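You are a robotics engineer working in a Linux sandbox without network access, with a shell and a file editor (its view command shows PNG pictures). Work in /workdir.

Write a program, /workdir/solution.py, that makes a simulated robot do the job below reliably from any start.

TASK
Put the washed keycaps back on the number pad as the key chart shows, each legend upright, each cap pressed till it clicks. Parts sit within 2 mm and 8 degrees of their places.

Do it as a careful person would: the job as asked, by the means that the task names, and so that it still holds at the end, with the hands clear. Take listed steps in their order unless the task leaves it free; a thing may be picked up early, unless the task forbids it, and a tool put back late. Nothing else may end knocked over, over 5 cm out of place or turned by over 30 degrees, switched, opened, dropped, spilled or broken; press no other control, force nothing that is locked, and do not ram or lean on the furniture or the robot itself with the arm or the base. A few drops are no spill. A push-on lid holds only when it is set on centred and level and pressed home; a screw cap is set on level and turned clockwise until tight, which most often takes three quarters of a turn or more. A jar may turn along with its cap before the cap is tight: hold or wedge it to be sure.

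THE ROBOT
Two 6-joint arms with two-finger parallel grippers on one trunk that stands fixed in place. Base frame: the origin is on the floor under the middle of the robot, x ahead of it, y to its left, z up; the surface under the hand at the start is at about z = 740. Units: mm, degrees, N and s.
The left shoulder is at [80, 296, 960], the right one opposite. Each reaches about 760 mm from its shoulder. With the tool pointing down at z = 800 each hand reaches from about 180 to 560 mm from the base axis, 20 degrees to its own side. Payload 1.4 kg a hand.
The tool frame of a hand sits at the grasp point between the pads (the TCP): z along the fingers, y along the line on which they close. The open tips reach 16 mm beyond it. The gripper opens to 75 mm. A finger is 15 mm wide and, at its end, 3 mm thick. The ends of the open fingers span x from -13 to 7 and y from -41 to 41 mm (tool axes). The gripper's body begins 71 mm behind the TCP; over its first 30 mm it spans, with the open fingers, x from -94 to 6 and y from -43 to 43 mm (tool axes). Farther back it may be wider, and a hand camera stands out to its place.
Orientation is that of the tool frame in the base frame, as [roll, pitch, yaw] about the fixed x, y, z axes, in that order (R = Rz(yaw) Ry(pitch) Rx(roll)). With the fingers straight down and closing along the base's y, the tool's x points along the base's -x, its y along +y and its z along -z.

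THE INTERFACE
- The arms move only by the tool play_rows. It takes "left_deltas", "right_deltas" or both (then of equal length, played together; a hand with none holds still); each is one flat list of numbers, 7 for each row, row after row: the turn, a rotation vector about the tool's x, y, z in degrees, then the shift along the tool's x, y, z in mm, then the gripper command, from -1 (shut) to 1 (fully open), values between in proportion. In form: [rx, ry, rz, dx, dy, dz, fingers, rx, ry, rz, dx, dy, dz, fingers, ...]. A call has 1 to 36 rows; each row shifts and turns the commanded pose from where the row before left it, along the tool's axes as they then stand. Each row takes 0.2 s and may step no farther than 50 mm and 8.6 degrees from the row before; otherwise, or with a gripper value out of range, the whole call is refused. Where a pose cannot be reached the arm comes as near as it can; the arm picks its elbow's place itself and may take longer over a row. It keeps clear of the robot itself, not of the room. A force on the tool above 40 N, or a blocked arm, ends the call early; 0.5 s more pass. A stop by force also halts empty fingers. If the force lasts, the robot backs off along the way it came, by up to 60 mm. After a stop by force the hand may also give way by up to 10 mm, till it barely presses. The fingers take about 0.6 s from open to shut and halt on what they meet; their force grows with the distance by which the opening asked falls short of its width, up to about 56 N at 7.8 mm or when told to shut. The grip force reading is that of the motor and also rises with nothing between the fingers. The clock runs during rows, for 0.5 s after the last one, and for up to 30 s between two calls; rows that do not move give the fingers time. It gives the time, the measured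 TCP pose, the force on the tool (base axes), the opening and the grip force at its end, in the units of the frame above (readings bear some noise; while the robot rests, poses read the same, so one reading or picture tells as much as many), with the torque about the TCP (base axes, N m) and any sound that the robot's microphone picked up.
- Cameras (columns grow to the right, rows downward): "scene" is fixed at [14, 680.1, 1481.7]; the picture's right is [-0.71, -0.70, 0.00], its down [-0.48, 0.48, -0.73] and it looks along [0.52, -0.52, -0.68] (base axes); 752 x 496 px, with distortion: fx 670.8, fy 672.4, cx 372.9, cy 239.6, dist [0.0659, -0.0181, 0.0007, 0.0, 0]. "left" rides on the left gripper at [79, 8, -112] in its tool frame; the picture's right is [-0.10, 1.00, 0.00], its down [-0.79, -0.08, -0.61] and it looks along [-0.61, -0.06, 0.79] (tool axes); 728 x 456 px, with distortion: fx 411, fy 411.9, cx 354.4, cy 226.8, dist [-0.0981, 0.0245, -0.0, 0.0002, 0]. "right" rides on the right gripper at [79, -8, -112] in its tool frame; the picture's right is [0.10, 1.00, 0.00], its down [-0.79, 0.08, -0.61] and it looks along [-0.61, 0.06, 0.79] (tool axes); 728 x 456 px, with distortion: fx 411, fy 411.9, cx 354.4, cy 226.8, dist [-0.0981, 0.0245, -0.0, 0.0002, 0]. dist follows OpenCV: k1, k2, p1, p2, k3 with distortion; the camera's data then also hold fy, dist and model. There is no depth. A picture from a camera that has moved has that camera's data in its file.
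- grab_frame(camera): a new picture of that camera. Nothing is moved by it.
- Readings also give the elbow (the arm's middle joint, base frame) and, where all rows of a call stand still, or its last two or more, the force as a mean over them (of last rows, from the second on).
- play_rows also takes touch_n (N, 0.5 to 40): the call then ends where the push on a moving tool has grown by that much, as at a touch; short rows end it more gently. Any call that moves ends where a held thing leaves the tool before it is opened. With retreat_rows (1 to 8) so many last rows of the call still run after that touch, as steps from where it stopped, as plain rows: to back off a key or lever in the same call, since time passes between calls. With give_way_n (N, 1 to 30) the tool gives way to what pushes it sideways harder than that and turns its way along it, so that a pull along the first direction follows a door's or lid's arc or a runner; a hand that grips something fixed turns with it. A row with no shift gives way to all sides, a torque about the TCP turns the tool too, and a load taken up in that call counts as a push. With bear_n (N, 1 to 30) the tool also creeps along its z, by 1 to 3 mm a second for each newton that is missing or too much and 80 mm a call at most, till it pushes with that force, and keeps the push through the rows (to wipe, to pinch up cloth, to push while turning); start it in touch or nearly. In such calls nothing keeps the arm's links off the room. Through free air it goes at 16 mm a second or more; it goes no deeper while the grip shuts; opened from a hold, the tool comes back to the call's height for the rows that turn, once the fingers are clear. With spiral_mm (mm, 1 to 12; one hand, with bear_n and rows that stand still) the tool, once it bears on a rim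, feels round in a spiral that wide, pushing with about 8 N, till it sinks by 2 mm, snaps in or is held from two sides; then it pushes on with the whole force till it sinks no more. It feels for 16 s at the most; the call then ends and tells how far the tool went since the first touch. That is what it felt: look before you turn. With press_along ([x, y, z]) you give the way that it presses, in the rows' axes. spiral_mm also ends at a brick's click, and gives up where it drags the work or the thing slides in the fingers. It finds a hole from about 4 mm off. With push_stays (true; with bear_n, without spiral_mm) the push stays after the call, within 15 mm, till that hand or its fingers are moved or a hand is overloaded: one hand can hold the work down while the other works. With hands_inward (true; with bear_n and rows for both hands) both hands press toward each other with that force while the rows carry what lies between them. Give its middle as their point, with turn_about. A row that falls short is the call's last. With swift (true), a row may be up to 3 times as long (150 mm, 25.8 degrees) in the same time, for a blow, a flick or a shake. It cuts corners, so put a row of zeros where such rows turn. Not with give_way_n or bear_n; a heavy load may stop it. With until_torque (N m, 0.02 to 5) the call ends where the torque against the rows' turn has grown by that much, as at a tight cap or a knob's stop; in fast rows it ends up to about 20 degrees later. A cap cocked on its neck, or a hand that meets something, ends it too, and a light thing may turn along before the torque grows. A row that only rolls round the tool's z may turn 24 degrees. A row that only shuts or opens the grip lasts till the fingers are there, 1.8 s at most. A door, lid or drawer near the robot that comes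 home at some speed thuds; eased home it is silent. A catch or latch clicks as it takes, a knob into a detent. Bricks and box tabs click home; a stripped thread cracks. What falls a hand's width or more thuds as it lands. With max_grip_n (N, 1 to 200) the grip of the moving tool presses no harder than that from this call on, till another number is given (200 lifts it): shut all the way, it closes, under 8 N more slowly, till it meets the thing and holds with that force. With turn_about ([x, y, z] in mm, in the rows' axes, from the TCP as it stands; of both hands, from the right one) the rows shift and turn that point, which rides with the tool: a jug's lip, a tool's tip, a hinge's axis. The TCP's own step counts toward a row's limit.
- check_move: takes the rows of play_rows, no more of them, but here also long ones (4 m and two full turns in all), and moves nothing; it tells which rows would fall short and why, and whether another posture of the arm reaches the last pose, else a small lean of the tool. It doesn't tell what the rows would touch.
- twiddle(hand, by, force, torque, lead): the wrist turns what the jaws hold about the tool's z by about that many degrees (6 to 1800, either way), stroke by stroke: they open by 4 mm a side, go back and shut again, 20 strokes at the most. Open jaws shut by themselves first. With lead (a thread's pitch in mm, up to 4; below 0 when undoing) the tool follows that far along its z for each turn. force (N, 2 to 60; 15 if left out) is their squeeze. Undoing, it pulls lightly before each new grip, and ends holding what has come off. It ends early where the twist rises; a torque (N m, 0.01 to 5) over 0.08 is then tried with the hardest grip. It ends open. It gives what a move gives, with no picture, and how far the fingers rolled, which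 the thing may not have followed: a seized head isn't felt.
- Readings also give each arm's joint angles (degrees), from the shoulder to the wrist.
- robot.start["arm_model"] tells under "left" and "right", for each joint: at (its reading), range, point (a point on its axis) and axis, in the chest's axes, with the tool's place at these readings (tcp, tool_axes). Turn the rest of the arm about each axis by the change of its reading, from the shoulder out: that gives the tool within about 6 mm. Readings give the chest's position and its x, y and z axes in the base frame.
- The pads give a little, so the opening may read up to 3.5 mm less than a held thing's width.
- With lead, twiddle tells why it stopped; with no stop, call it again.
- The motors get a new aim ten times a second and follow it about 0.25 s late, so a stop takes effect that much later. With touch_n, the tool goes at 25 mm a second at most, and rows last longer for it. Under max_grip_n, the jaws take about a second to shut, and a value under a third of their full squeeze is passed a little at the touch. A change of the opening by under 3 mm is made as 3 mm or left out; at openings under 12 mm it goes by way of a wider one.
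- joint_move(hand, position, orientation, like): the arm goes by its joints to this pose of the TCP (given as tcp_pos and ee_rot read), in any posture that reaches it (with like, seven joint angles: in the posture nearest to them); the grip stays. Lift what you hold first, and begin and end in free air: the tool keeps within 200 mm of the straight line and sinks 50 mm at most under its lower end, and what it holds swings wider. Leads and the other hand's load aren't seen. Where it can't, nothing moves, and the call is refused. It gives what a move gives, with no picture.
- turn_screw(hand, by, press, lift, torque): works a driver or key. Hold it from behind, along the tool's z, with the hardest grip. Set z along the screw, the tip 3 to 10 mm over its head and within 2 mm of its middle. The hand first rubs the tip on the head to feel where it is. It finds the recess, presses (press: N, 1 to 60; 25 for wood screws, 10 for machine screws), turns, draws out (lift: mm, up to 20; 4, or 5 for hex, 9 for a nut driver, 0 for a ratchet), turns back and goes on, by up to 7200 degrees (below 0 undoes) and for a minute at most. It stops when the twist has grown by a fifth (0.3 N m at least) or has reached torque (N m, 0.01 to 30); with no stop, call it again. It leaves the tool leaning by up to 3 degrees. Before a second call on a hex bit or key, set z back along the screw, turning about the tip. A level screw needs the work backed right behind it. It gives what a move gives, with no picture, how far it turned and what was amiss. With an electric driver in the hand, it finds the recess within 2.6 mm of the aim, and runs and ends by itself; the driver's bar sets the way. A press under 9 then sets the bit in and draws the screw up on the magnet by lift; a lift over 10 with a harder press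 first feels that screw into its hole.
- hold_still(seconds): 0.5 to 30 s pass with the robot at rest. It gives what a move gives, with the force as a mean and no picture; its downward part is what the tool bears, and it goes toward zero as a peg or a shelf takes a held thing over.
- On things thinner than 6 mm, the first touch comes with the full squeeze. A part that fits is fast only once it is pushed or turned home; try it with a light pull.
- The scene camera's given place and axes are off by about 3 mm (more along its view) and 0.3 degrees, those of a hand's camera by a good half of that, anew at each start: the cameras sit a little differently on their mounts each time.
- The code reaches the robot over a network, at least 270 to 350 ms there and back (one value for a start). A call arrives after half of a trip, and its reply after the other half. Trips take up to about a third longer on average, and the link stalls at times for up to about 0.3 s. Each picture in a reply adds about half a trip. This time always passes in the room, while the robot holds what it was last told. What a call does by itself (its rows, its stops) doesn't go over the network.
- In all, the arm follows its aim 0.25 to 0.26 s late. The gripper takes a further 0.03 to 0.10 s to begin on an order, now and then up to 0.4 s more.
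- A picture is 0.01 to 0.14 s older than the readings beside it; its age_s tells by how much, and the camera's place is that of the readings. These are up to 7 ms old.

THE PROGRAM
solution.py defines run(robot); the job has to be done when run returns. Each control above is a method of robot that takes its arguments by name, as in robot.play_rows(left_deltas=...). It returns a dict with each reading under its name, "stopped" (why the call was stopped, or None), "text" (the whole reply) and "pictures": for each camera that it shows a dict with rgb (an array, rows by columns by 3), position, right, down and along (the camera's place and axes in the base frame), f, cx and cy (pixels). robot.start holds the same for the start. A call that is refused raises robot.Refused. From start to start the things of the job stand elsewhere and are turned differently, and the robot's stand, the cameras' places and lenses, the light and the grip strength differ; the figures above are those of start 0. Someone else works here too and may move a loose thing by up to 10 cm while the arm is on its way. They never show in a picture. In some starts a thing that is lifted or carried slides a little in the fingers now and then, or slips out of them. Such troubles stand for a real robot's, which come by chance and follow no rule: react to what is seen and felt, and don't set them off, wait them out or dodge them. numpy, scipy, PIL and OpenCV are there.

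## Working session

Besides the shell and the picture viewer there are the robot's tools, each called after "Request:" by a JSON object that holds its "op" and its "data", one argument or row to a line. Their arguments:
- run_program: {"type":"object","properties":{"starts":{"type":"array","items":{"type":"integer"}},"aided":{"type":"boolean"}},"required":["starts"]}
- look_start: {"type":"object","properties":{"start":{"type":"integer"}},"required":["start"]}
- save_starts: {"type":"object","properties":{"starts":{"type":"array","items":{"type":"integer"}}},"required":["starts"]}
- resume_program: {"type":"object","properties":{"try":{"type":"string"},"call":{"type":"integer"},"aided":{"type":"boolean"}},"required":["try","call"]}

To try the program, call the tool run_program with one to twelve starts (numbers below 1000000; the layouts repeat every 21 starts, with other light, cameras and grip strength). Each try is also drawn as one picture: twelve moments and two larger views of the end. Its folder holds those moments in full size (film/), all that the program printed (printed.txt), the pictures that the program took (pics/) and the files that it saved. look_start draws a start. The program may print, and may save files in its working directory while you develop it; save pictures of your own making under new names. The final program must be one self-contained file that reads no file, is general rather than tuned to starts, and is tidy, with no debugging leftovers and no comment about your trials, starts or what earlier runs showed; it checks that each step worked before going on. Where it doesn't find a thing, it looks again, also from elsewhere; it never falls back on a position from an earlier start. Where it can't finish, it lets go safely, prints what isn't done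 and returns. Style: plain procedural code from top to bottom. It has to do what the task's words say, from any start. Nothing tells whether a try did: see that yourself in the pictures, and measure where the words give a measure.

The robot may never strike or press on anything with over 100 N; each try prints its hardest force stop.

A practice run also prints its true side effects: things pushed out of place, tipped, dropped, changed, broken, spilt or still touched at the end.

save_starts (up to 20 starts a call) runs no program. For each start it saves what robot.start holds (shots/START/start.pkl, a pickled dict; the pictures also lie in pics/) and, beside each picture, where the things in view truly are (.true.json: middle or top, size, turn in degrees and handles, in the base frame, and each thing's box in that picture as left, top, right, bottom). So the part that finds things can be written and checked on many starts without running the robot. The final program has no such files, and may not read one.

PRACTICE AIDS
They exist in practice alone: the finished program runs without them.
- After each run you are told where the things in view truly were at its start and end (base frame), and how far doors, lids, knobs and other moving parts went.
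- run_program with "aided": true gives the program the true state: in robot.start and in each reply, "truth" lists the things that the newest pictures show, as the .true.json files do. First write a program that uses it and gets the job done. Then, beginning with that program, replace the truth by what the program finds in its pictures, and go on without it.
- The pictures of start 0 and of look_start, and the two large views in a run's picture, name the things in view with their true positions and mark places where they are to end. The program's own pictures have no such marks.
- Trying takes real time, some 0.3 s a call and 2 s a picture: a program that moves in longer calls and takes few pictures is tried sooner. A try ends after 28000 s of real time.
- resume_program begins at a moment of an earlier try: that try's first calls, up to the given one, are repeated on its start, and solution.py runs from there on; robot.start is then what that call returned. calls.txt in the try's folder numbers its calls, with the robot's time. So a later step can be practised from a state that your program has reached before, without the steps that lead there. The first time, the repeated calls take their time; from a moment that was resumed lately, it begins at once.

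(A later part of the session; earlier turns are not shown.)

```bash
cd /workdir && cat src/f_world.py src/g_plan.py
```

```text
# ---------------------------------------------------------------- keeping track of the things

CELL = 2.5
MAP = np.dstack(np.meshgrid(np.arange(50, 950, CELL), np.arange(-600, 750, CELL), TABLE_Z, indexing="ij"))
COARSE = MAP[::6, ::6]
PAD_MAP = np.dstack(np.meshgrid(np.arange(-80, 90, 0.5), np.arange(-70, 70, 0.5), 26, indexing="ij"))


def in_view(picture, points, hidden=None):
    """The share of these points, given in the camera's frame, that the picture shows."""
    shown = np.ones(picture["rgb"].shape[:2]) if hidden is None else ~hidden
    return sampled(picture, shown, points.reshape(1, -1, 3)).mean()


def see_pad(hand, picture, front):
    """Fit the pad where it is expected or, failing that, wherever it is. Gives its pose in the camera's frame."""
    model, T = pad_model(S.seated), inv(camera_pose(hand)) @ pad_pose()
    good = lambda seen: seen.share > 0.66 - 0.008 * len(S.seated) and seen.count > 150
    if S.pad_found:
        shown = in_view(picture, apply(T, [seat(key)[:3, 3] for key in KEYS]), outline_mask(picture, joined(front)[0]))
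        if shown < 0.3 or T[2, 3] > 420:
            return None
        seen = fit(picture, slid(picture, T, model, front, 30), model, front, (3, 3, 3, 8, 8, 8))
        print("      pad %.2f %d shown %.1f" % (seen.share, seen.count, shown), difference(camera_pose(hand) @ seen.T, pad_pose()))  #DEV
        if good(seen):
            S.doubt[PAD_STATE, PAD_STATE] += np.diag(np.square([0.3, 0.3, 0.15]))
            learn(hand, seen, on_pad=True)
            return seen.T
        if seen.share > 0.45 or seen.points < 300 or not is_steep(T):
            return None
        S.pad_found = False
    seen = search_pad(hand, picture, front)
    print("      search %.2f %d" % (seen.share, seen.count), six(camera_pose(hand) @ seen.T))  #DEV
    if not good(seen):
        return None
    T = camera_pose(hand) @ seen.T
    S.state[PAD_STATE], S.pad_found = (T[0, 3], T[1, 3], yaw_of(T)), True
    S.doubt[PAD_STATE, PAD_STATE] += np.diag(np.square([50, 50, 20]))
    learn(hand, seen, on_pad=True)
    return seen.T


def add_reading(cap, picture, T, hidden):
    """Read the legend of a cap that stands at T in the camera's frame, if its top is in plain view."""
    face = apply(T, [(x, y, CAP_HEIGHT) for x in (-5, 0, 5) for y in (-5, 0, 5)])
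    doubt = read_legend(top_face(picture, T, cap.kind), cap.kind) if in_view(picture, face, hidden) > 0.99 else None
    if doubt is not None:
        total = np.minimum(cap.doubt, 0.75 * UNLIKELY) + doubt
        cap.doubt, cap.read = total - total.min(), True


def model_of(cap, T):
    return placed(T, cap_model(cap.kind, cap.roll))


def gap(A, B):
    return norm((A - B)[:2, 3])


def forget(cap):
    S.caps = [other for other in S.caps if other is not cap]


def is_listed(cap):
    return any(other is cap for other in S.caps)


def lose(cap, T):
    """Forget a cap, and mark the mat around T for a new search."""
    print("   LOSE", cap.key, cap.roll, T[:3, 3])  #DEV
    forget(cap)
    if cap.read or cap.roll:
        S.unknown[norm(COARSE[..., :2] - T[:2, 3], axis=2) < 130] = 3


def is_steep(T):
    """Does the camera look down steeply on what stands at T in its frame?"""
    return -T[:3, 2] @ T[:3, 3] > 0.65 * norm(T[:3, 3])


def is_on_pad(T):
    return S.pad_found and (abs(apply(inv(pad_pose()), T[:3, 3])[:2] - (5, 0)) < (64, 48)).all()


def new_cap(kind, roll, T):
    doubt = np.array([[10.0 * (colour_of(key) != colour_of(kind))] * 4 for key in KEYS])
    return SimpleNamespace(kind=kind, roll=roll, T=T, doubt=doubt, key=None, seen=None,
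                           read=False, steep=False, distance=np.inf)


def note_cap(hand, picture, seen, cap, hidden):
    """Enter a fitted cap in the list of loose caps; cap is the entry that it is thought to belong to."""
    T, distance = camera_pose(hand) @ seen.T, norm(seen.T[:3, 3]) + (0 if seen.whole else 300)
    twist = lambda: wrap(yaw_of(T) - yaw_of(cap.T), symmetry(cap.kind, cap.roll))
    if cap is not None and ((seen.kind, seen.roll) != (cap.kind, cap.roll) or abs(twist()) > 20):
        if distance > max(cap.distance, 220):
            return
        forget(cap)
    if not is_listed(cap):
        cap = new_cap(seen.kind, seen.roll, T)
        S.caps.append(cap)
    yaw = yaw_of(cap.T) + twist()
    if distance < cap.distance + 60 or distance < 220:
        cap.T, cap.distance = flat(*T[:2, 3], yaw), distance
    cap.seen, cap.steep = seen.T @ flat(0, 0, yaw - yaw_of(T), 0), cap.steep or distance < 260 and is_steep(seen.T)
    if seen.share > 0.6 and not cap.roll:
        add_reading(cap, picture, cap.seen, hidden)


def follow_cap(picture, to_camera, cap, front):
    """Fit a listed cap where it is expected, if that is near and in view."""
    T, model = to_camera @ cap.T, cap_model(cap.kind, cap.roll)
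    if T[2, 3] > 250 or in_view(picture, apply(T, model[0])) < 0.7:
        return None
    others = front + [model_of(other, to_camera @ other.T) for other in S.caps
                      if other is not cap and norm(other.T - cap.T) < 60]
    seen = fit_cap(picture, slid(picture, T, model, others, 18), cap.kind, cap.roll, others, (1.5, 1.5, 6, 4, 4, 4))
    seen.whole, seen.cap = True, cap
    trusted = cap.read or cap.roll and not is_steep(T)
    least = 0.4 if cap.roll and cap.steep else 0.6 if trusted else 0.85
    return seen if seen.count > 25 and seen.share > least else None


def see_caps(hand, picture, front):
    """Follow the listed caps, find those that are new in the picture, and drop entries that are bare or double."""
    to_camera, hidden = inv(camera_pose(hand)), outline_mask(picture, joined(front)[0])
    followed = []
    for cap in sorted(S.caps, key=lambda cap: (not cap.read, cap.distance)):
        cap.seen, seen = None, follow_cap(picture, to_camera, cap, front)
        if seen is not None and any(norm((seen.T - other.T)[:3, 3]) < 13 for other in followed):
            forget(cap)
        elif seen is not None:
            followed.append(seen)
    found = find_caps(hand, picture, front + [model_of(seen, seen.T) for seen in followed])
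    for seen in followed + found:
        if seen.whole and seen.share > 0.75 and not seen.roll:
            learn(hand, seen)
    for seen in followed:
        note_cap(hand, picture, seen, seen.cap, hidden)
    to_camera = inv(camera_pose(hand))
    for seen in found:
        T = camera_pose(hand) @ seen.T
        near = [cap for cap in S.caps if gap(cap.T, T) < (22 if cap.seen is None else 13)]
        if all(cap.seen is None for cap in near) and not is_on_pad(T):
            note_cap(hand, picture, seen, min(near, key=lambda cap: gap(cap.T, T), default=None), hidden)
    bare, around = ~picture["things"] & ~hidden, block((0, 0), 7, 4, 0, CAP_HEIGHT)
    for cap in [cap for cap in S.caps if cap.seen is None]:
        doubled = any(other.seen is not None and gap(cap.T, other.T) < 32 and other.distance < cap.distance + 60
                      for other in S.caps)
        if doubled or in_view(picture, apply(to_camera @ cap.T, around), ~bare) > 0.95:
            lose(cap, cap.T)
    points = apply(to_camera, MAP)
    S.bare |= (sampled(picture, bare, points) > 0.99) & (points[..., 2] < 600)


def felt_height(hand, cap):
    """How high on its tapered sides the fingers hold the cap, by how far they have closed."""
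    extra = extra_size(cap.kind)[abs(cap.grip[:2, 1]).argmax()]
    return (17.95 + 2 * extra - S.reading[hand + "_width"] - 0.016 * S.reading[hand + "_finger_force"]) / 0.4


def squared(grip):
    """The grip after the shut fingers have centred the cap and turned its sides parallel to their faces."""
    twist = np.degrees(np.arctan2(-grip[0, 1], grip[1, 1]))
    R, tip = turn((0, 0, -wrap(twist, 90))) @ grip[:3, :3], apply(grip, TIP)
    tip[abs(R[:2, 1]).argmax()] = 0
    return frame(R, tip - R @ TIP)


def see_held(hand, picture, cap, others):
    """Check by its legend that the held cap has not moved; if it has, or is newly gripped, measure how it is held."""
    i, quarter = divmod(cap.doubt.argmin(), 4)
    mark = lambda T: legend_shift(top_face(picture, T, cap.kind), KEYS[i], quarter, 0.3)
    cap.seen = T = inv(cap.grip @ S.mount[hand])
    if cap.roll or cap.mark is not None and norm(mark(T) - cap.mark) < 0.6:
        print("      held", S.match, "w", S.reading[hand + "_width"])  #DEV
        return
    print("      moved?", mark(T), S.match[0], cap.mark, "tip", apply(cap.grip, TIP), "felt %.1f" % felt_height(hand, cap))  #DEV
    spread = (2.5, 2.5, 2.5, 1.2, 1.2, 1.2) if cap.mark is None else (6, 6, 6, 2, 2, 2)
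    seen = fit_cap(picture, slid(picture, T, cap_model(cap.kind), others, 15), cap.kind, UPRIGHT, others, spread)
    slope = -seen.T[:3, 2] @ seen.T[:3, 3] / norm(seen.T[:3, 3])
    excess = felt_height(hand, cap) - apply(inv(S.mount[hand] @ seen.T), TIP)[2]
    grip = squared(inv(S.mount[hand] @ farther(seen.T, excess * slope / (slope ** 2 + 0.18))))
    cap.seen = inv(grip @ S.mount[hand])
    print("      REFIT %.2f %d" % (seen.share, seen.count), "turn", six(cap.grip @ S.mount[hand] @ cap.seen)[:3], "tip", apply(inv(S.mount[hand] @ cap.seen), TIP), "excess %.1f" % excess, mark(cap.seen), S.match[0])  #DEV
    if seen.share > 0.55 and abs(excess) < 2.2 and norm(mark(cap.seen)) < 2.1:
        cap.grip, cap.mark = grip, mark(cap.seen)
    else:
        cap.seen = None


def look(hand):
    """Take a picture and bring all that is known up to date."""
    picture = snapshot(hand)
    if S.reading[hand + "_width"] > 70:
        calibrate(hand, picture)
    front = [own_gripper(hand)]
    held = [] if S.held is None else [model_of(S.held, inv(S.held.grip @ S.mount[hand]))]
    S.pad_seen = see_pad(hand, picture, front + held)
    if S.pad_found:
        T = inv(camera_pose(hand)) @ pad_pose() if S.pad_seen is None else S.pad_seen
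        front.append(placed(T, pad_model(S.seated)))
    if held:
        see_held(hand, picture, S.held, front)
    see_caps(hand, picture, front + held)
    name_caps()
    return picture


def name_caps():
    """Give each loose upright cap the key that fits best with all the legends read."""
    for cap in S.caps:
        cap.key = None
    caps = [cap for cap in S.caps if not cap.roll and (cap.read or cap.distance < 420)]
    keys = [key for key in KEYS if key not in S.seated and (S.held is None or key != S.held.key)]
    if caps and keys:
        doubts = [[cap.doubt[KEYS.index(key)].min() + cap.distance / 200 + 3 * (not cap.read) for key in keys]
                  for cap in caps]
        for i, j in zip(*linear_sum_assignment(doubts)):
            caps[i].key = keys[j]


def sits_on_stem(picture, key):
    """Does the key's legend stand upright in its place on the pad?"""
    return norm(legend_shift(top_face(picture, S.pad_seen @ seat(key), key), key, least=0.55)) < 2


def stem_shows(picture, key):
    points = apply(S.pad_seen @ seat(key), [[(x, y, 0) for x in (-1, 0, 1) for y in (-1, 0, 1)]])
    red, green, blue = sampled(picture, picture["rgb"], points).mean((0, 1))
    return red > 1.5 * green and blue > 0.7 * green


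def pad_from_above(hand, picture):
    """The picture of the pad as if taken from straight above, and where it shows neither the hand nor a listed cap."""
    points = apply(S.pad_seen, PAD_MAP)
    known = [own_gripper(hand)] + [model_of(cap, cap.seen) for cap in S.caps if cap.seen is not None]
    return SimpleNamespace(hand=hand, rgb=sampled(picture, picture["rgb"], points),
                           shown=sampled(picture, ~outline_mask(picture, joined(known)[0], 4), points) > 0.99,
                           things=sampled(picture, picture["things"], points) > 0.5)


def stray_points(now, before):
    """Points on whatever has come to lie on the pad between two pictures of it; None if nothing has."""
    change = norm(cv2.GaussianBlur(now.rgb - before.rgb, (0, 0), 1.5), axis=2)
    mask = ((change > 15) & now.shown & before.shown & now.things).astype(np.uint8)
    for operation, size in ((cv2.MORPH_OPEN, 3), (cv2.MORPH_CLOSE, 13), (cv2.MORPH_OPEN, 15)):
        mask = cv2.morphologyEx(mask, operation, cv2.getStructuringElement(cv2.MORPH_ELLIPSE, (size, size)))
    labels = cv2.connectedComponents(mask)[1]
    areas = np.bincount(labels.ravel(), mask.ravel()) / 4
    print("  stray area", areas.max())  #DEV
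    if areas.max() < 100:
        return None
    points, camera = PAD_MAP[labels == areas.argmax()], inv(S.pad_seen)[:3, 3]
    heights = height_map(placed(pad_pose(), pad_model(S.seated))[0])[tuple(cells(apply(pad_pose(), points)).T)]
    level = np.percentile(heights, 80) + 6
    return apply(pad_pose(), camera + (points - camera) * (level - camera[2]) / (points[0, 2] - camera[2]))


def upright_turns(cap):
    """The turns about its own axis after which the cap's frame may point to the top of its legend."""
    doubt = np.zeros(4) if cap.key is None else cap.doubt[KEYS.index(cap.key)]
    return [90 * quarter for quarter in np.argsort(doubt) if doubt[quarter] < doubt.min() + 6]


def is_sure(cap):
    others = [cap.doubt[i].min() for i, key in enumerate(KEYS) if key != cap.key and key not in S.seated]
    turns = upright_turns(cap)
    return (cap.doubt[KEYS.index(cap.key)].min() + 12 < min(others, default=UNLIKELY)
            and (len(turns) == 1 or cap.key in ("0", "/", "+")))


# ---------------------------------------------------------------- planning

JOINT_LOW = np.array([-100, -60, 24, -82, 25, -112])
JOINT_HIGH = np.array([100, 112, 165, 82, 155, 112])
TRUNK_X = 205
GRIP_HEIGHT, LOW_GRIP, FINGER_WIDTH = 9.0, 6.0, 11.7
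WALL = 1000


def cells(points):
    return np.clip(((points[..., :2] - MAP[0, 0, :2]) / CELL).round().astype(int), 0, np.array(MAP.shape[:2]) - 1)


def height_map(solids):
    heights = np.zeros(MAP.shape[:2], np.float32)
    for solid in sorted(solids, key=lambda solid: solid[:, 2].max()):
        outline = cv2.convexHull(cells(solid)[:, ::-1].astype(np.int32))
        cv2.fillConvexPoly(heights, outline, solid[:, 2].max() - TABLE_Z)
    return heights


def obstacles(margin, without=None):
    """A map of how high things stand on the table. Wide areas at the back where no mat was seen count as walls."""
    pad = pad_pose()
    unseen = ~S.bare & (MAP[..., 0] > 600) & (norm(MAP - pad[:3, 3], axis=2) > 80)
    walls = cv2.morphologyEx(unseen.astype(np.uint8), cv2.MORPH_OPEN, np.ones((25, 25), np.uint8))
    solids = [model_of(cap, cap.T)[0][0] for cap in S.caps if cap is not without]
    solids += [apply(pad, block((5, 0), (63, 47), (63, 47), 0, PLATE_Z)),
               apply(pad, block((0, 0), (48, 38), (48, 38), 0, SEAT_Z + CAP_HEIGHT))]
    disc = lambda radius: cv2.getStructuringElement(cv2.MORPH_ELLIPSE, (2 * round(radius / CELL) + 1,) * 2)
    return cv2.dilate(height_map(solids), disc(margin)), cv2.dilate(walls, disc(12))


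def along_edges(solids):
    solids = np.asarray(solids)
    parts = np.linspace(0, 1, 6)[:, None, None, None]
    return (solids[:, EDGES[:, 0]] * parts + solids[:, EDGES[:, 1]] * (1 - parts)).reshape(-1, 3)


@cache
def hand_points(hand, opening):
    """Points on the fingers, the gripper's body, the wrist and the camera, in the tool frame."""
    return along_edges([*gripper_model(opening)[0][:4], block((-44, 0), (50, 48), (50, 48), -101, -62),
                        block((-44, 0), 36, 36, -190, -101), apply(pose(MOUNT[hand]), block((0, 0), 23, 23, -25, 2))])


def clearance(points, room):
    """How far the lowest of these points stays above what is under it. The wall at the back leans away."""
    heights, walls = room
    above = points[:, 2] - TABLE_Z
    if walls[tuple(cells(points - np.outer(above, (0.25, 0, 0))).T)].any():
        return -WALL
    return (above - heights[tuple(cells(points).T)]).min()


def strain(hand, T):
    """How awkward the arm's posture is with the tool at T; infinite where it cannot get there."""
    q = inverse(hand, T)
    if (q > JOINT_LOW - 15).all() and (q < JOINT_HIGH + 15).all():
        q = joints_for(hand, T)
    if (q < JOINT_LOW).any() or (q > JOINT_HIGH).any() or (forward(hand, q)[0] @ S.mount[hand])[0, 3] < TRUNK_X:
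        return np.inf
    return (q[5] / 90) ** 2 + ((q[4] - 90) / 45) ** 2 + (max(55 - q[2], 0) / 12) ** 2 + (max(abs(q[3]) - 60, 0) / 20) ** 2


def wide_opening(cap, turned):
    return round(np.ptp(model_of(cap, flat(0, 0, -turned))[0][..., 1]) + 17)


def heel(tilt):
    """How far the fingers' other corners lie below their tips when the tool leans inwards."""
    return FINGER_WIDTH * np.sin(np.radians(max(-tilt, 0)))


def new_grasp(hand, turned, tilt, cost=0, ahead=0, direct=False, release=None):
    """A direct grasp holds the cap high, to seat it; others hold it low, to move it or, by a change of tilt, roll it."""
    low = ahead - 6 * (1 - tilt / 45), LOW_GRIP + heel(tilt)
    grip = flat(0, 0, turned, 0) @ grip_pose(tilt, *((0, GRIP_HEIGHT) if direct else low))
    return SimpleNamespace(hand=hand, turned=turned, tilt=tilt, cost=cost, grip=grip, direct=direct, release=release)


def seating_grasps(key, turns=(0,)):
    """The grasps with which a cap can be set on this key's stem, easiest first."""
    found = []
    for hand, tilt in product(HANDS, (20, 24, 28, 32, 36)):
        cost = strain(hand, pad_pose() @ seat(key) @ grip_pose(tilt, 0, GRIP_HEIGHT)) + abs(tilt - 28) / 10
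        found += [new_grasp(hand, turned, tilt, cost, direct=True) for turned in turns if cost < np.inf]
    return sorted(found, key=lambda grasp: grasp.cost)


def rolling_grasps(cap, hand):
    """Groups of grasps by which a tipped cap can be rolled a quarter turn towards standing upright."""
    forwards, backwards = ((45, -28), (41, -30), (36, -35)), ((-28, 45), (-24, 46), (-18, 48))
    ways = [(0, forwards), (180, backwards)]
    if cap.roll == ON_TOP:
        ways = product(range(0, 360, symmetry(cap.kind, cap.roll)), (forwards, backwards))
    return [[new_grasp(hand, turned, tilt, i / 2, release=release) for i, (tilt, release) in enumerate(tilts)]
            for turned, tilts in ways]


def moving_grasps(skews, aheads, hand):
    """Groups of grasps by which a cap can be moved; one that stands askew is turned as the fingers close."""
    return [[new_grasp(hand, turned + skew, tilt, 3 + abs(tilt - 22) / 15 + abs(skew) / 10 + abs(ahead) / 4, ahead)
             for tilt, skew, ahead in product((-20, -8, 4, 12, 20, 28, 35, 41, 45, 48), skews, aheads)]
            for turned in (0, 90, 180, 270)]


def easiest(cap, T, room, grasps):
    """The easiest of these grasps by which the cap, standing at T, can be taken. Those tried before count less."""
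    best = None
    for grasp in grasps:
        cost = grasp.cost + strain(grasp.hand, T @ grasp.grip) + 1.5 * S.tries[cap.key, grasp.hand, grasp.turned, grasp.tilt]
        if cost < (np.inf if best is None else best.cost):
            sight = np.linspace(TIP, MOUNT[grasp.hand][3:], 20)
            points = np.r_[hand_points(grasp.hand, wide_opening(cap, grasp.turned)), sight]
            if clearance(apply(T @ grasp.grip, points), room) > 4:
                best = SimpleNamespace(**dict(vars(grasp), cost=cost))
    return best


def rolled(cap, grip, tilt):
    """The tool's pose over the place on which it sets the cap down, if it changes to this tilt."""
    if tilt is None:
        return grip
    T = grip_pose(tilt, 0, 0)
    corners = model_of(cap, T @ inv(grip))[0][0]
    return shift(*-corners[:, :2].mean(0), max(-corners[:, 2].min(), heel(tilt) + 2)) @ T


def set_down_place(cap, hand, grip, room, release):
    """The cost and the pose of a free place for a cap held with this grip, from which it can best be taken next."""
    seating = seating_grasps(cap.key, upright_turns(cap)) if cap.key else []
    grip, then = rolled(cap, grip, release), seating[0] if seating else new_grasp(hand, 0, 45)
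    free = cv2.distanceTransform((room[0] == 0).astype(np.uint8), cv2.DIST_L2, 3) * CELL * S.bare
    options = []
    for spot in np.array(list(product(range(270, 500, 30), range(-120, 440, 30))), float):
        wide = free[tuple(cells(spot))] - extra_size(cap.kind).max()
        cost = (norm(spot - cap.T[:2, 3]) + norm(spot - pad_pose()[:2, 3])) / 200 + max(35 - wide, 0) / 8
        for T in (flat(*spot, yaw) for yaw in range(0, 360, 20) if wide > 20):
            q = inverse(hand, T @ grip)
            if (q > JOINT_LOW + 5).all() and (q < JOINT_HIGH - 5).all():
                after = inverse(then.hand, T @ then.grip)
                beyond = np.maximum(JOINT_LOW + 10 - after, after - JOINT_HIGH + 10).max()
                options.append((cost + (q[5] / 90) ** 2 + (after[5] / 90) ** 2 + (10 if beyond > 0 else 0)
                                + (max(60 - min(q[2], after[2]), 0) / 12) ** 2, T))
    best = np.inf, None
    for cost, T in sorted(options, key=lambda option: option[0])[:200]:
        if cost > best[0]:
            break
        if strain(hand, T @ grip) < np.inf and clearance(apply(T @ grip, hand_points(hand, 54)), room) > 1:
            best = min(best, (cost + (0 if easiest(cap, T, room, [then]) else 10), T), key=lambda option: option[0])
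    return best


def best_grasp(cap):
    """The grasp that takes the cap straight to its stem or, failing that, to a better place or way up on the mat."""
    room = obstacles(4, cap)
    best = easiest(cap, cap.T, room, seating_grasps(cap.key, upright_turns(cap)) if cap.key else [])
    if best is not None and best.cost < 6:
        return best
    stages = [partial(rolling_grasps, cap)] if cap.roll else []
    stages += [partial(moving_grasps, [0], [0]), partial(moving_grasps, (0, 14, -14, 28, -28), (0, 4, -3))]
    for stage in stages:
        for grasp in (easiest(cap, cap.T, room, group) for hand in HANDS for group in stage(hand)):
            if grasp is not None:
                grasp.cost += set_down_place(cap, grasp.hand, squared(grasp.grip), room, grasp.release)[0]
                best = grasp if grasp.cost < (np.inf if best is None else best.cost) else best
        if best is not None:
            return best
    return None


def heading_to(hand, place):
    x, y = place[:2] - arm_base(hand)[:2]
    return np.degrees(np.arctan2(y, x))


def best_rake(cap):
    """For a cap too far out to be gripped: a hand, and a pose of its shut fingers on the cap's far edge."""
    room, options = obstacles(4, cap), []
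    for hand, skew, side, tilt, beyond in product(HANDS, (0, 20, -20), (90, -90), (30, 40, 50, 55, 60, 63), (20, 16, 12, 8, 4)):
        along = flat(*cap.T[:2, 3], heading_to(hand, cap.T[:3, 3]) + skew)
        R = turn((0, 180 - tilt, 0)) @ turn((0, 0, side))
        T, way = along @ frame(R, (beyond, 0, 11) - R @ (0, 0, TIP[2])), -45 * along[:3, 0]
        cost = strain(hand, T) + tilt / 30 + abs(skew) / 20 + (20 - beyond) * 0.7
        if cost < np.inf and cap.T[0, 3] > 400:
            lane = np.r_[apply(T, hand_points(hand, 0)), apply(along, [(0, y, 4) for y in (-9, 0, 9)])]
            sight = np.linspace(apply(along, (0, 0, 4)), apply(T, MOUNT[hand][3:]) + (0, 0, 40), 20)
            if clearance(np.vstack([sight] + [lane + way * part for part in np.linspace(0, 1, 5)]), room) > 2:
                options.append(SimpleNamespace(cost=cost, hand=hand, T=T, way=way))
    return min(options, key=lambda option: option.cost, default=None)


def best_pinch(points):
    """A grasp of the thing that covers these points on the pad, with the fingertips just over the stems and keys."""
    heights = cv2.dilate(height_map(placed(pad_pose(), pad_model(S.seated))[0]), np.ones((3, 3), np.uint8))
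    room, options = (np.maximum(heights, 3), obstacles(4)[1]), []
    for hand, yaw, tilt in product(HANDS, range(0, 360, 15), (8, 20)):
        along = flat(*points[:, :2].mean(0), yaw)
        T, width = along @ grip_pose(tilt, -5, 0), np.ptp(points @ along[:3, 1])
        opening = min(round(width) + 22, 70)
        floor = -min(clearance(apply(T, hand_points(hand, w)), room) for w in range(opening, int(width) - 12, -5))
        T = shift(0, 0, floor + 1.5) @ T
        cost = strain(hand, T) + floor / 2 + width / 2 + tilt / 10 + 3 * S.tries[hand, yaw // 45]
        options.append(SimpleNamespace(cost=cost, hand=hand, yaw=yaw, tilt=tilt, T=T, opening=opening))
    return min((option for option in options if option.cost < 100), key=lambda option: option.cost, default=None)


def close_view(place, hands=HANDS):
    """A hand and a pose from which its camera sees a place on the table closely and steeply."""
    options = []
    for hand, tilt in product(hands, (8, -8, 20, 32)):
        T = flat(*place[:2], heading_to(hand, place)) @ grip_pose(tilt, -25 - 2.5 * (tilt - 8), 70)
        if clearance(apply(T, hand_points(hand, 75)), obstacles(4)) > 0:
            options.append((strain(hand, T) / 3 + abs(tilt - 8) / 6 + (hand in S.parked), hand, T))
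    return min((option for option in options if option[0] < np.inf), key=lambda option: option[0], default=[None] * 3)[1:]


def way_to(hand, T):
    """Joint angles that lead to a pose over all obstacles, drawing the hand in where the wall is near."""
    ends, (heights, walls) = [S.joints[hand], joints_for(hand, T)], obstacles(14)
    room = np.maximum(heights, CAP_HEIGHT), walls
    points = hand_points(hand, round(S.opening[hand] or S.reading[hand + "_width"]))
    if S.held is not None:
        points = np.r_[points, along_edges(model_of(S.held, inv(S.held.grip))[0])]
    for radius in (np.inf, 540, 470, 400):
        stops = list(ends)
        for q in ends:
            tool = pose_at(hand, q)
            out = (tool[:3, 3] - arm_base(hand)) * (1, 1, 0)
            if norm(out) > radius:
                stops.insert(-1, joints_for(hand, shift(*out * (radius / norm(out) - 1)) @ tool))
        path = stops[:1]
        for start, end in zip(stops, stops[1:]):
            path += eased(start, end, int((abs(end - start) / (4, 4, 5, 5, 6, 7)).max()) + 2)
        gaps = np.array([clearance(apply(pose_at(hand, q), points), room) for q in path])
        if gaps[1:-1].min() > -WALL:
            break
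    lifts = maximum_filter1d(np.where(gaps > -WALL, np.maximum(12 - gaps, 0), 0), 5)
    path = [q + (0, lift / forward(hand, q)[1][5, 1], 0, 0, 0, 0) for q, lift in zip(path, lifts)]
    return path + ends[1:]


def go(hand, T):
    renew_aim(hand)
    S.trim, path = np.zeros(6), way_to(hand, T)
    play(hand, path)
    print("      went", S.read[hand][:3, 3] - forward(hand, path[-1])[0][:3, 3], S.joints[hand] - path[-1])  #DEV


def travel(hand, T, opening=None):
    """Bring a hand to a pose, with the other one out of the way."""
    for other in set(HANDS) - {hand} - S.parked:
        park(other)
    if opening is not None:
        S.opening[hand] = opening
    go(hand, T)


def over_table(hand, heading, radius, tilt, height):
    return flat(*arm_base(hand)[:2], heading) @ shift(radius, 0, 0) @ grip_pose(tilt, 0, height)


def park(hand):
    go(hand, over_table(hand, 35 if hand == "left" else -35, 280, 0, 200))
    S.parked.add(hand)
```

```bash
cd /workdir && cat src/h_act.py src/z_dev.py dev/r1.py dev/build.sh
```

```text
# ---------------------------------------------------------------- searching the table

def search_area():
    reach = np.min([norm((COARSE - arm_base(hand))[..., :2], axis=2) for hand in HANDS], axis=0)
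    return 1.0 * ((reach < 760) & (COARSE[..., 0] > 220) & (abs(COARSE[..., 1] - 80) < 500))


def survey_views():
    """Poses from which to look over the table, and how well each shows each part of it."""
    views = []
    for hand in HANDS:
        picture, mount = S.robot.start["pictures"][hand], pose(MOUNT[hand])
        shown = ~outline_mask(picture, apply(inv(mount), gripper_model(75)[0]), 15)
        shown = np.pad(shown[20:-20, 20:-20], 20)
        for inward in range(-24, 41, 8):
            for radius, tilt in ((280, -15), (400, -5), (485, 14), (500, 28)):
                T = over_table(hand, -inward if hand == "left" else inward, radius, tilt, 115)
                points = apply(inv(T @ mount), COARSE)
                sharpness = np.clip((470 - norm(points, axis=2)) / 200, 0, 1)
                views.append(SimpleNamespace(hand=hand, T=T, shows=sampled(picture, shown, points) * sharpness))
    return views


def views_in_reach():
    return [view for view in S.views if strain(view.hand, view.T) < np.inf]


def look_from(view):
    travel(view.hand, view.T, 75)
    look(view.hand)
    S.unknown *= 1 - 0.85 * view.shows


def look_at(hand, place):
    """Look from where this hand sees a place on the table best."""
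    near = norm(COARSE[..., :2] - place, axis=2) < 90
    look_from(max((view for view in views_in_reach() if view.hand == hand), key=lambda view: view.shows[near].sum()))


def explore():
    """Look where most is still unknown; False if no view would show much."""
    def worth(view):
        return (view.shows * S.unknown).sum() * (0.6 if view.hand in S.parked else 1)

    view = max(views_in_reach(), key=lambda view: worth(view) / (1 + norm(view.T[:3, 3] - S.read[view.hand][:3, 3]) / 800))
    print("EXPLORE", view.hand, view.T[:3, 3], "worth %.0f" % worth(view), "caps", len(S.caps))  #DEV
    if worth(view) < 12:
        return False
    look_from(view)
    return True


def find_pad():
    """Look for the pad: first where it was last seen, or else in the middle of the table."""
    place = pad_pose()[:2, 3] if S.state[PAD_STATE].any() else COARSE[S.unknown > 0][:, :2].mean(0)
    look_at("left", place)
    S.unknown[norm(COARSE[..., :2] - place, axis=2) < 200] += 0 if S.pad_found else 1
    while not S.pad_found and explore():
        pass


def look_closely(place, hands=HANDS):
    hand, T = close_view(place, hands)
    if hand is None:
        return None
    travel(hand, T, 75)
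    return look(hand)


def view_pad(hand):
    """Look at the whole pad from above. Gives the picture if the pad was found in it."""
    picture = look_closely(pad_pose()[:3, 3], [hand])
    return None if S.pad_seen is None else picture


def find_caps_missing():
    while sum(cap.distance < 450 for cap in S.caps) < len(KEYS) - len(S.seated) and explore():
        pass


def survey():
    """Find the pad with both hands' cameras, and note how it looks while it is bare."""
    find_pad()
    for hand in ("left", "right") if S.pad_found else ():
        picture = view_pad(hand)
        if picture is not None and S.pad_before is None:
            S.pad_before = pad_from_above(hand, picture)


# ---------------------------------------------------------------- handling a cap

def holding(hand):
    """Is the cap still between the fingers? If not, lift them clear and have it looked for."""
    if S.held is not None and (S.reading[hand + "_width"] < 9 or "left the tool" in S.reading["text"]):
        print("   DROPPED", S.held.key, true_of_key(S.held.key))  #DEV
        S.held.T = tool_pose(hand) @ shift(*TIP)
        S.mislaid, S.held = S.held, None
        lose(S.mislaid, S.mislaid.T)
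        rise(hand, 25)
    return S.held is not None


def hover_over(cap, grasp):
    """Look at a cap from just above until it is clear how to take it. Gives that grasp."""
    for _ in range(3):
        print("  hover", cap.key, grasp.hand, grasp.turned, grasp.tilt, "cost %.1f" % grasp.cost, cap.T[:2, 3], "yaw %.0f" % yaw_of(cap.T), cap.roll, grasp.release)  #DEV
        S.tries[cap.key, grasp.hand, grasp.turned, grasp.tilt] += 1
        travel(grasp.hand, shift(0, 0, 32) @ cap.T @ grasp.grip, wide_opening(cap, grasp.turned))
        key, turns = cap.key, set(upright_turns(cap))
        look(grasp.hand)
        if is_listed(cap) and cap.seen is None and not cap.roll:
            lose(cap, cap.T)
        if not is_listed(cap) or cap.key != key:
            return None
        if turns == set(upright_turns(cap)) and easiest(cap, cap.T, obstacles(3, cap), [grasp]):
            return grasp
        grasp = best_grasp(cap)
        if grasp is None:
            break
    return None


def is_held_high(cap):
    """Is the cap held level and so high on its sides that the fingers will fit between the keys?"""
    ahead, aside, height = apply(cap.grip, TIP)
    return cap.seen is not None and 7.8 < height < 10.2 and abs(ahead + aside) < 3 and abs(cap.grip[2, 1]) < 0.1


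def pick(cap, grasp):
    """Take a cap from the mat, checking in pictures where the fingers stand and then how they hold it."""
    hand, along, lift, excess = grasp.hand, flat(0, 0, grasp.turned, 0), 0, 0
    opening, aim = wide_opening(cap, grasp.turned), apply(inv(along) @ grasp.grip, TIP)
    for attempt in range(7):
        reach(hand, shift(0, 0, lift - excess) @ cap.T @ grasp.grip, 9, (1.3, 1.5, 0.6) if grasp.direct else (1.6, 1.8, 1.1))
        look(hand)
        if cap.roll and cap.seen is None:
            cap.seen = inv(camera_pose(hand)) @ cap.T
        if not is_listed(cap) or cap.seen is None:
            break
        lift = np.clip((camera_pose(hand) @ cap.seen)[2, 3] - TABLE_Z, -4, 4)
        tip = apply(inv(S.mount[hand] @ cap.seen @ along), TIP)
        twist = wrap(yaw_of(inv(cap.T @ along) @ tool_pose(hand)) - 180)
        print("  at cap", tip - aim, "twist %.1f lift %.1f" % (twist, lift))  #DEV
        miss = np.r_[tip - aim + (0, 0, excess), twist] / ((2, 2.2, 0.9, 4) if grasp.direct else (2.5, 2.7, 1.9, 5))
        if abs(miss).max() > 1 + 0.1 * attempt:
            continue
        send(hand, [0], max_grip_n=FIRM)
        if S.reading[hand + "_width"] > 9:
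            R = (inv(cap.T @ along) @ tool_pose(hand))[:3, :3]
            cap.grip, cap.mark = squared(along @ frame(R, tip - R @ TIP)), None
            print("  GRIP h %.1f felt %.1f" % (tip[2], felt_height(hand, cap)), S.reading[hand + "_finger_force"])  #DEV
            see_held(hand, snapshot(hand), cap, [own_gripper(hand)])
            if attempt > 4 or cap.roll or (is_held_high(cap) if grasp.direct else felt_height(hand, cap) < 10):
                forget(cap)
                S.held = cap
                break
            excess = np.clip(0.7 * (felt_height(hand, cap) - tip[2]), -1.5, 1.5)
        send(hand, [opening])
    rise(hand, 22)
    if cap.roll and is_listed(cap):
        lose(cap, cap.T)
    return holding(hand)


def let_go(hand, opening):
    ease_off(hand)
    send(hand, [min(opening, 75)])
    S.held, S.opening[hand] = None, S.reading[hand + "_width"]
    rise(hand, 30)


def set_down(hand, release=None):
    """Stand the held cap on a free place of the mat, turned for the next grasp; with a new tilt, roll it over."""
    cap = S.held
    for _ in range(3):
        place = set_down_place(cap, hand, cap.grip, obstacles(4), release)[1]
        if place is None:
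            place, release = cap.T, None
        print("  set down", cap.key, hand, place[:2, 3], "yaw %.0f" % yaw_of(place), release)  #DEV
        travel(hand, shift(0, 0, 22) @ place @ rolled(cap, cap.grip, release))
        if not holding(hand):
            return
        look(hand)
        if all(norm((other.T - place)[:2, 3]) > 30 for other in S.caps):
            break
    lower(hand, place @ rolled(cap, cap.grip, release), 6)
    if not holding(hand):
        return
    let_go(hand, S.reading[hand + "_width"] + 22)
    if cap.roll:
        lose(cap, place)
        look_closely(place[:3, 3])
    else:
        cap.T, cap.distance = place, 200
        S.caps.append(cap)


def rake(cap, way):
    """Draw a cap that is too far out to be gripped nearer, pressing lightly on it with the shut fingers."""
    for height in (45, 30):
        print("  RAKE", cap.key, way.hand, "cost %.1f" % way.cost, cap.T[:2, 3], apply(way.T, TIP), way.T[:3, 2], true_of_key(cap.key))  #DEV
        travel(way.hand, shift(0, 0, height) @ way.T, 0)
        look(way.hand)
        hand, way = way.hand, best_rake(cap) if is_listed(cap) else None
        if way is None or way.hand != hand:
            return
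    reach(hand, shift(0, 0, 14) @ way.T, 10, (2, 2, 4))
    lower(hand, way.T, 6)
    steps = [way.way * part - (0, 0, min(8 + 50 * part, 18)) for part in np.linspace(0.06, 1, 13)]
    play(hand, [joints_for(hand, shift(*step) @ way.T) for step in steps])
    rise(hand, 35)
    lose(cap, cap.T)
    look_closely(cap.T[:3, 3] + way.way)


# ---------------------------------------------------------------- seating a cap

def is_due(key):
    """Each row is filled from the right, because between two seated caps the opening fingers would jam."""
    return all(other in S.seated or S.tries[other] >= MOST_TRIES for other, (row, column) in CHART.items()
               if column < CHART[key][1] and abs(row - CHART[key][0]) < 1)


def can_seat(hand):
    """If the held cap is known for sure and held so that this hand can seat it, turn its frame upright."""
    cap = S.held
    if not (cap.key and is_due(cap.key) and is_held_high(cap) and is_sure(cap) and S.pad_found):
        return False
    for turned in upright_turns(cap):
        grip = flat(0, 0, -turned, 0) @ cap.grip
        if abs(wrap(yaw_of(grip) - 180)) < 20 and strain(hand, pad_pose() @ seat(cap.key) @ grip) < np.inf:
            cap.grip, cap.doubt = grip, np.roll(cap.doubt, -turned // 90, axis=1)
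            cap.T, cap.mark = cap.T @ flat(0, 0, turned, 0), turn((0, 0, -turned))[:2, :2] @ cap.mark
            return True
    return False


def off_seat(hand):
    """Look, and tell how the held cap is turned and shifted from its seat."""
    look(hand)
    if S.pad_seen is None:
        return None
    off = six(inv(S.held.grip @ S.mount[hand] @ S.pad_seen @ seat(S.held.key)))
    print("  off seat", off, "F", S.reading[hand + "_force"], true_of_key(S.held.key))  #DEV
    return off


def takes_stem(hand):
    """Under a light push, has the held cap sunk as deep as only its socket allows? Distance is hard to see."""
    known = S.state, S.doubt.copy()
    off = off_seat(hand)
    S.state, S.doubt = known
    if off is None:
        return False
    ray = inv(S.pad_seen @ seat(S.held.key))[:3, 3]
    ray, miss = ray / norm(ray), off[3:] + (0, 0, 2.0)
    return abs(miss @ ray) < 3 and norm(np.cross(miss, ray)) < 1.3


def click(hand):
    """Press harder and harder until a click is heard."""
    for force in (14, 20, 27):
        if "snap" in push(hand, force):
            print("  clicked at", force)  #DEV
            return True
        if S.reading["stopped"]:
            break
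    return False


def seat_cap(hand):
    """Set the held cap on its stem and press it till it clicks. The cap stays in the hand if it misses the stem."""
    cap = S.held
    above = lambda height: pad_pose() @ shift(-0.2, 0, height) @ seat(cap.key) @ cap.grip
    travel(hand, above(25))
    mishap(hand)  #DEV
    if holding(hand):
        look(hand)
    for attempt in range(7):
        if not holding(hand) or not can_seat(hand):
            return
        reach(hand, above(16), 7, (0.8, 0.7, 2))
        off = off_seat(hand) if holding(hand) else None
        if (off is None or not is_held_high(cap) or norm(off[3:5] + (0.2, 0)) > 1.1 + 0.12 * attempt
                or norm(off[:3]) > 4 + 0.3 * attempt):
            continue
        clicked = "snap" in lower(hand, above(0), 7, FIRM)
        if clicked or holding(hand) and takes_stem(hand):
            clicked = clicked or click(hand)
            let_go(hand, max(S.reading[hand + "_width"], 13) + 3.3)
            cap.T = pad_pose()
            if clicked:
                confirm(hand, cap, True)
            else:
                S.mislaid = cap
            return
        print("  NOT SEATED")  #DEV
        if holding(hand):
            ease_off(hand)
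            rise(hand, 24)


def confirm(hand, cap, clicked):
    """Check from above that a pressed cap stands on its stem, and note how the pad looks with it."""
    S.seated.add(cap.key)
    picture = view_pad(hand)
    print("  SEATED", cap.key, picture is not None and sits_on_stem(picture, cap.key), "clicked", clicked, S.match, true_of_key(cap.key))  #DEV
    if picture is None:
        S.pad_before = None
    elif sits_on_stem(picture, cap.key) or clicked and not stem_shows(picture, cap.key):
        S.pad_before = pad_from_above(hand, picture)
    else:
        S.seated.remove(cap.key)
        S.mislaid = cap


def press_from_above(cap):
    """Click a cap that sits loosely on its stem, with the tips of the shut fingers."""
    grasp = seating_grasps(cap.key)[0]
    hand, above = grasp.hand, lambda height: pad_pose() @ seat(cap.key) @ grip_pose(grasp.tilt, 0, CAP_HEIGHT + height)
    travel(hand, above(22), 0)
    for _ in range(2):
        look(hand)
        reach(hand, above(9), 7, (1.2, 1.2, 2))
    clicked = "snap" in lower(hand, above(0), 7) or click(hand)
    print("  PRESSED", cap.key, clicked)  #DEV
    ease_off(hand)
    rise(hand, 30)
    confirm(hand, cap, clicked)


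def lift_off(cap, pinch):
    """Take a stray cap off the pad and lay it on the mat."""
    hand = pinch.hand
    print("  PINCH", hand, pinch.yaw, pinch.tilt, pinch.opening, apply(pinch.T, TIP), true_of_key(cap.key))  #DEV
    S.tries[hand, pinch.yaw // 45] += 1
    on_pad = inv(pad_pose()) @ pinch.T
    travel(hand, shift(0, 0, 22) @ pinch.T, pinch.opening)
    look(hand)
    reach(hand, pad_pose() @ on_pad, 20, (2, 2, 0.8))
    send(hand, [0] * 4, max_grip_n=GENTLE)
    S.held = new_cap(cap.kind, ON_SIDE, pad_pose())
    S.held.grip, S.held.mark = grip_pose(pinch.tilt, -5, 14), None
    if holding(hand):
        rise(hand, 25)
    if holding(hand):
        set_down(hand)


def recover():
    """Deal with a cap that left the hand unseated: on its stem, elsewhere on the pad, or on the mat."""
    cap, S.mislaid = S.mislaid, None
    S.tries["mislaid"] += 1
    hand = S.pad_before.hand if S.pad_before else "left"
    picture = view_pad(hand)
    if picture is not None and cap.key and sits_on_stem(picture, cap.key):
        return press_from_above(cap)
    points = stray_points(pad_from_above(hand, picture), S.pad_before) if picture and S.pad_before else None
    pinch = None if points is None else best_pinch(points)
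    if pinch is not None:
        return lift_off(cap, pinch)
    lose(cap, cap.T)
    look_closely(cap.T[:3, 3])


# ---------------------------------------------------------------- the job

ORDER = (None, "-", "*", "/", "Num", "+", "9", "8", "7", "6", "5", "4", "Enter", "3", "2", "1", ".", "0")
MOST_TRIES = 16


def handle(cap, grasp):
    """Take a cap and seat it; if it cannot be seated yet, stand it on a better place."""
    print("CAP", cap.key, "time %.0f" % S.reading["time_s"], true_of_key(cap.key))  #DEV
    grasp = hover_over(cap, grasp)
    if grasp is not None and pick(cap, grasp) and can_seat(grasp.hand):
        seat_cap(grasp.hand)
    if S.held is not None:
        set_down(grasp.hand, grasp.release)


def move_next_cap():
    """Do the next thing that brings a cap nearer to its stem, tipped caps first. False if nothing can be done."""
    name_caps()
    caps = [cap for cap in S.caps if (cap.key or cap.roll) and S.tries[cap.key] < MOST_TRIES * (1 if cap.key else 3)]
    blocked = []
    for cap in sorted(caps, key=lambda cap: ORDER.index(cap.key)):
        if cap.key and not is_due(cap.key) and all(gap(cap.T, other.T) > 60 for other in blocked):
            continue
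        key, grasp = cap.key, best_grasp(cap) if cap.steep or not cap.roll else None
        if grasp is not None:
            handle(cap, grasp)
        elif not cap.steep:
            print("  closer look for", cap.key, cap.roll, cap.T[:2, 3])  #DEV
            look_closely(cap.T[:3, 3])
            cap.steep = True
        elif (way := best_rake(cap)) is not None:
            rake(cap, way)
        else:
            print("  no grasp for", cap.key, cap.roll, cap.T[:2, 3])  #DEV
            blocked.append(cap)
            continue
        S.tries[key] += 1
        return True
    return False


def work():
    """Seat the caps one by one. When none can be taken, search the table anew; in the end go on without those missing."""
    searches = 0
    while any(key not in S.seated and S.tries[key] < MOST_TRIES for key in KEYS):
        checkpoint()  #DEV
        if len(S.seated) >= STOP_AFTER:  #DEV
            break  #DEV
        if not S.pad_found:
            find_pad()
        if S.pad_found and S.mislaid is not None and S.tries["mislaid"] < 25:
            recover()
            continue
        find_caps_missing()
        if S.pad_found and move_next_cap() or explore():
            continue
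        searches += 1
        if searches < 3:
            S.unknown = search_area()
        else:
            S.tries.update({key: MOST_TRIES for key in KEYS if is_due(key)})


DEBUG = True
import pickle, time, copy
np.set_printoptions(precision=2, suppress=True, linewidth=200)
LOG = []
WALL_TIME = {}
T0 = time.time()
class Counted:
    def __init__(self, robot, n=0, start=None):
        self.r, self.n, self.Refused, self.truth = robot, n, robot.Refused, robot.start.get("truth")
        self.start = dict(start or {}, **robot.start)
        if start: self.start.update({k: start[k] for k in ("arm_model", "chest position", "pictures")})
    def __getattr__(self, name):
        def call(**k):
            self.n += 1
            if self.n > MAX_CALLS: raise RuntimeError('too many calls')
            t0 = time.time(); r = getattr(self.r, name)(**k); WALL_TIME[name] = WALL_TIME.get(name, 0) + np.array([1, time.time() - t0])
            if r.get("truth"): self.truth = r["truth"]
            return r
        return call
def true_of(word):
    return [(t["name"][:-7], t.get("centre"), t.get("yaw"), {k: v for k, v in t.items() if k not in ("name", "centre", "yaw", "size", "box")}) for t in S.robot.truth or [] if word in t["name"]]
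def trace(hand, n):
    r = S.reading
    extra = [l for l in r["text"].split("\n") if not l.startswith(("left", "right", "chest", "time_s"))]
    print("   #%d t %.0f %s %2d rows p" % (S.robot.n, r["time_s"], hand[0], n), r[hand + "_tcp_pos"], "aim-q", S.aim_joints[hand] - S.joints[hand], "F", r[hand + "_force"], "w", r[hand + "_width"], r[hand + "_finger_force"], extra or "", flush=True)
def keep(hand, picture, reply, tag=""):
    picture["n"] = len(LOG)
    LOG.append(dict(h=hand, pic=dict(reply["pictures"][hand], marks=picture.setdefault("marks", [])), call=S.robot.n, truth=reply.get("truth"), tag=tag, r={k: v for k, v in S.reading.items() if k not in ("pictures", "truth")}, state=S.state.copy(), mount=S.mount[hand].copy(), aim=dict(S.aim_joints), seated=set(S.seated), read=S.read[hand], q=S.joints[hand]))
def plain_start():
    return {k: v for k, v in S.robot.start.items() if k not in ("truth",)}
def dump():
    pickle.dump((plain_start(), LOG), open("log.pkl", "wb"))
def checkpoint():
    d = {k: v for k, v in vars(S).items() if k != "robot"}
    d["reading"] = {k: v for k, v in S.reading.items() if k not in ("pictures", "truth")}
    d.pop("views", None)
    pickle.dump((plain_start() if not getattr(S, "saved", 0) else None, d), open("ck%d.pkl" % S.robot.n, "wb")); S.saved = S.robot.n if not getattr(S, "saved", 0) else S.saved
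    print("checkpoint", S.robot.n, "wall %.0f cpu %.0f" % (time.time() - T0, time.process_time()), WALL_TIME, flush=True)
def restore(robot, folder, n):
    start, d = pickle.load(open("/workdir/runs/%s/ck%d.pkl" % (folder, n), "rb"))
    start = start or pickle.load(open("/workdir/runs/%s/ck%d.pkl" % (folder, d["saved"]), "rb"))[0]
    vars(S).update(d)
    S.robot = Counted(robot, n, start); S.views = survey_views(); S.saved = 0
import builtins
OUT = None
def print(*a, **k):
    global OUT
    if not hasattr(getattr(S, "robot", None), "n"):
        return builtins.print(*a, **k)
    OUT = OUT or open("out.txt", "w")
    k.pop("flush", None)
    builtins.print(*a, **k, file=OUT, flush=True)
np.set_printoptions(legacy="1.25")
STOP_AFTER = 99
MAX_CALLS = 1100
NAMES = dict(zip("0123456789", "zero one two three four five six seven eight nine".split()), **{"Num": "num", "/": "slash", "*": "star", "-": "minus", "+": "plus", "Enter": "enter", ".": "point"})
def true_of_key(key):
    return [(t["centre"], t["yaw"], t["tilt"], t["foot_top_z"]) for t in S.robot.truth or [] if "keycap" in t["name"] and (NAMES.get(key, "?") in t["name"] or key == "." and "dot" in t["name"])]
def restore_at(robot, folder, n):
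    import glob, re
    k = max(x for x in (int(re.findall(r"ck(\d+)", f)[0]) for f in glob.glob("/workdir/runs/%s/ck*.pkl" % folder)) if x <= n)
    restore(robot, folder, k); S.robot.n = n
    if k < n:
        take_reading(robot.start); S.fresh = {h: 0 for h in HANDS}
        S.aim, S.aim_joints = dict(S.read), dict(S.joints)
        S.opening = {h: 0 if S.reading[h + "_finger_force"] > 3 else S.reading[h + "_width"] for h in HANDS}
        S.parked = {h for h in S.parked if S.read[h][2, 3] > 900}
MISHAPS = []
def mishap(hand):
    """dev test of the recovery code: open the fingers over the pad"""
    if MISHAPS and MISHAPS[0][0] <= len(S.seated) and S.held is not None:
        _, dx, dy, dz = MISHAPS.pop(0)
        print("  MISHAP", dx, dy, dz)
        go(hand, shift(dx, dy, dz) @ tool_pose(hand))
        send(hand, [S.reading[hand + "_width"] + 12]); send(hand, [0], max_grip_n=25)
STOP_AFTER = 99
MAX_CALLS = 1000
def run(robot):
    try:
        begin(Counted(robot))
        for hand in HANDS:
            calibrate(hand, developed(robot.start["pictures"][hand]))
        survey()
        work()
        for hand in HANDS:
            if hand not in S.parked: park(hand)
        print("END", len(S.seated), [k for k in KEYS if k not in S.seated], dict((k, v) for k, v in S.tries.items() if not isinstance(k, tuple) and v > 2))
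    except Exception:
        import traceback
        print("END CRASH", len(S.seated), traceback.format_exc()[-700:].replace("\n", " | "))
    finally:
        dump()
#!/bin/bash
# usage: build.sh [extra.py]  -> development build
cd /workdir; cat src/[a-y]_*.py src/z_dev.py > dev/lib.py; cat dev/lib.py $1 > solution.py
```

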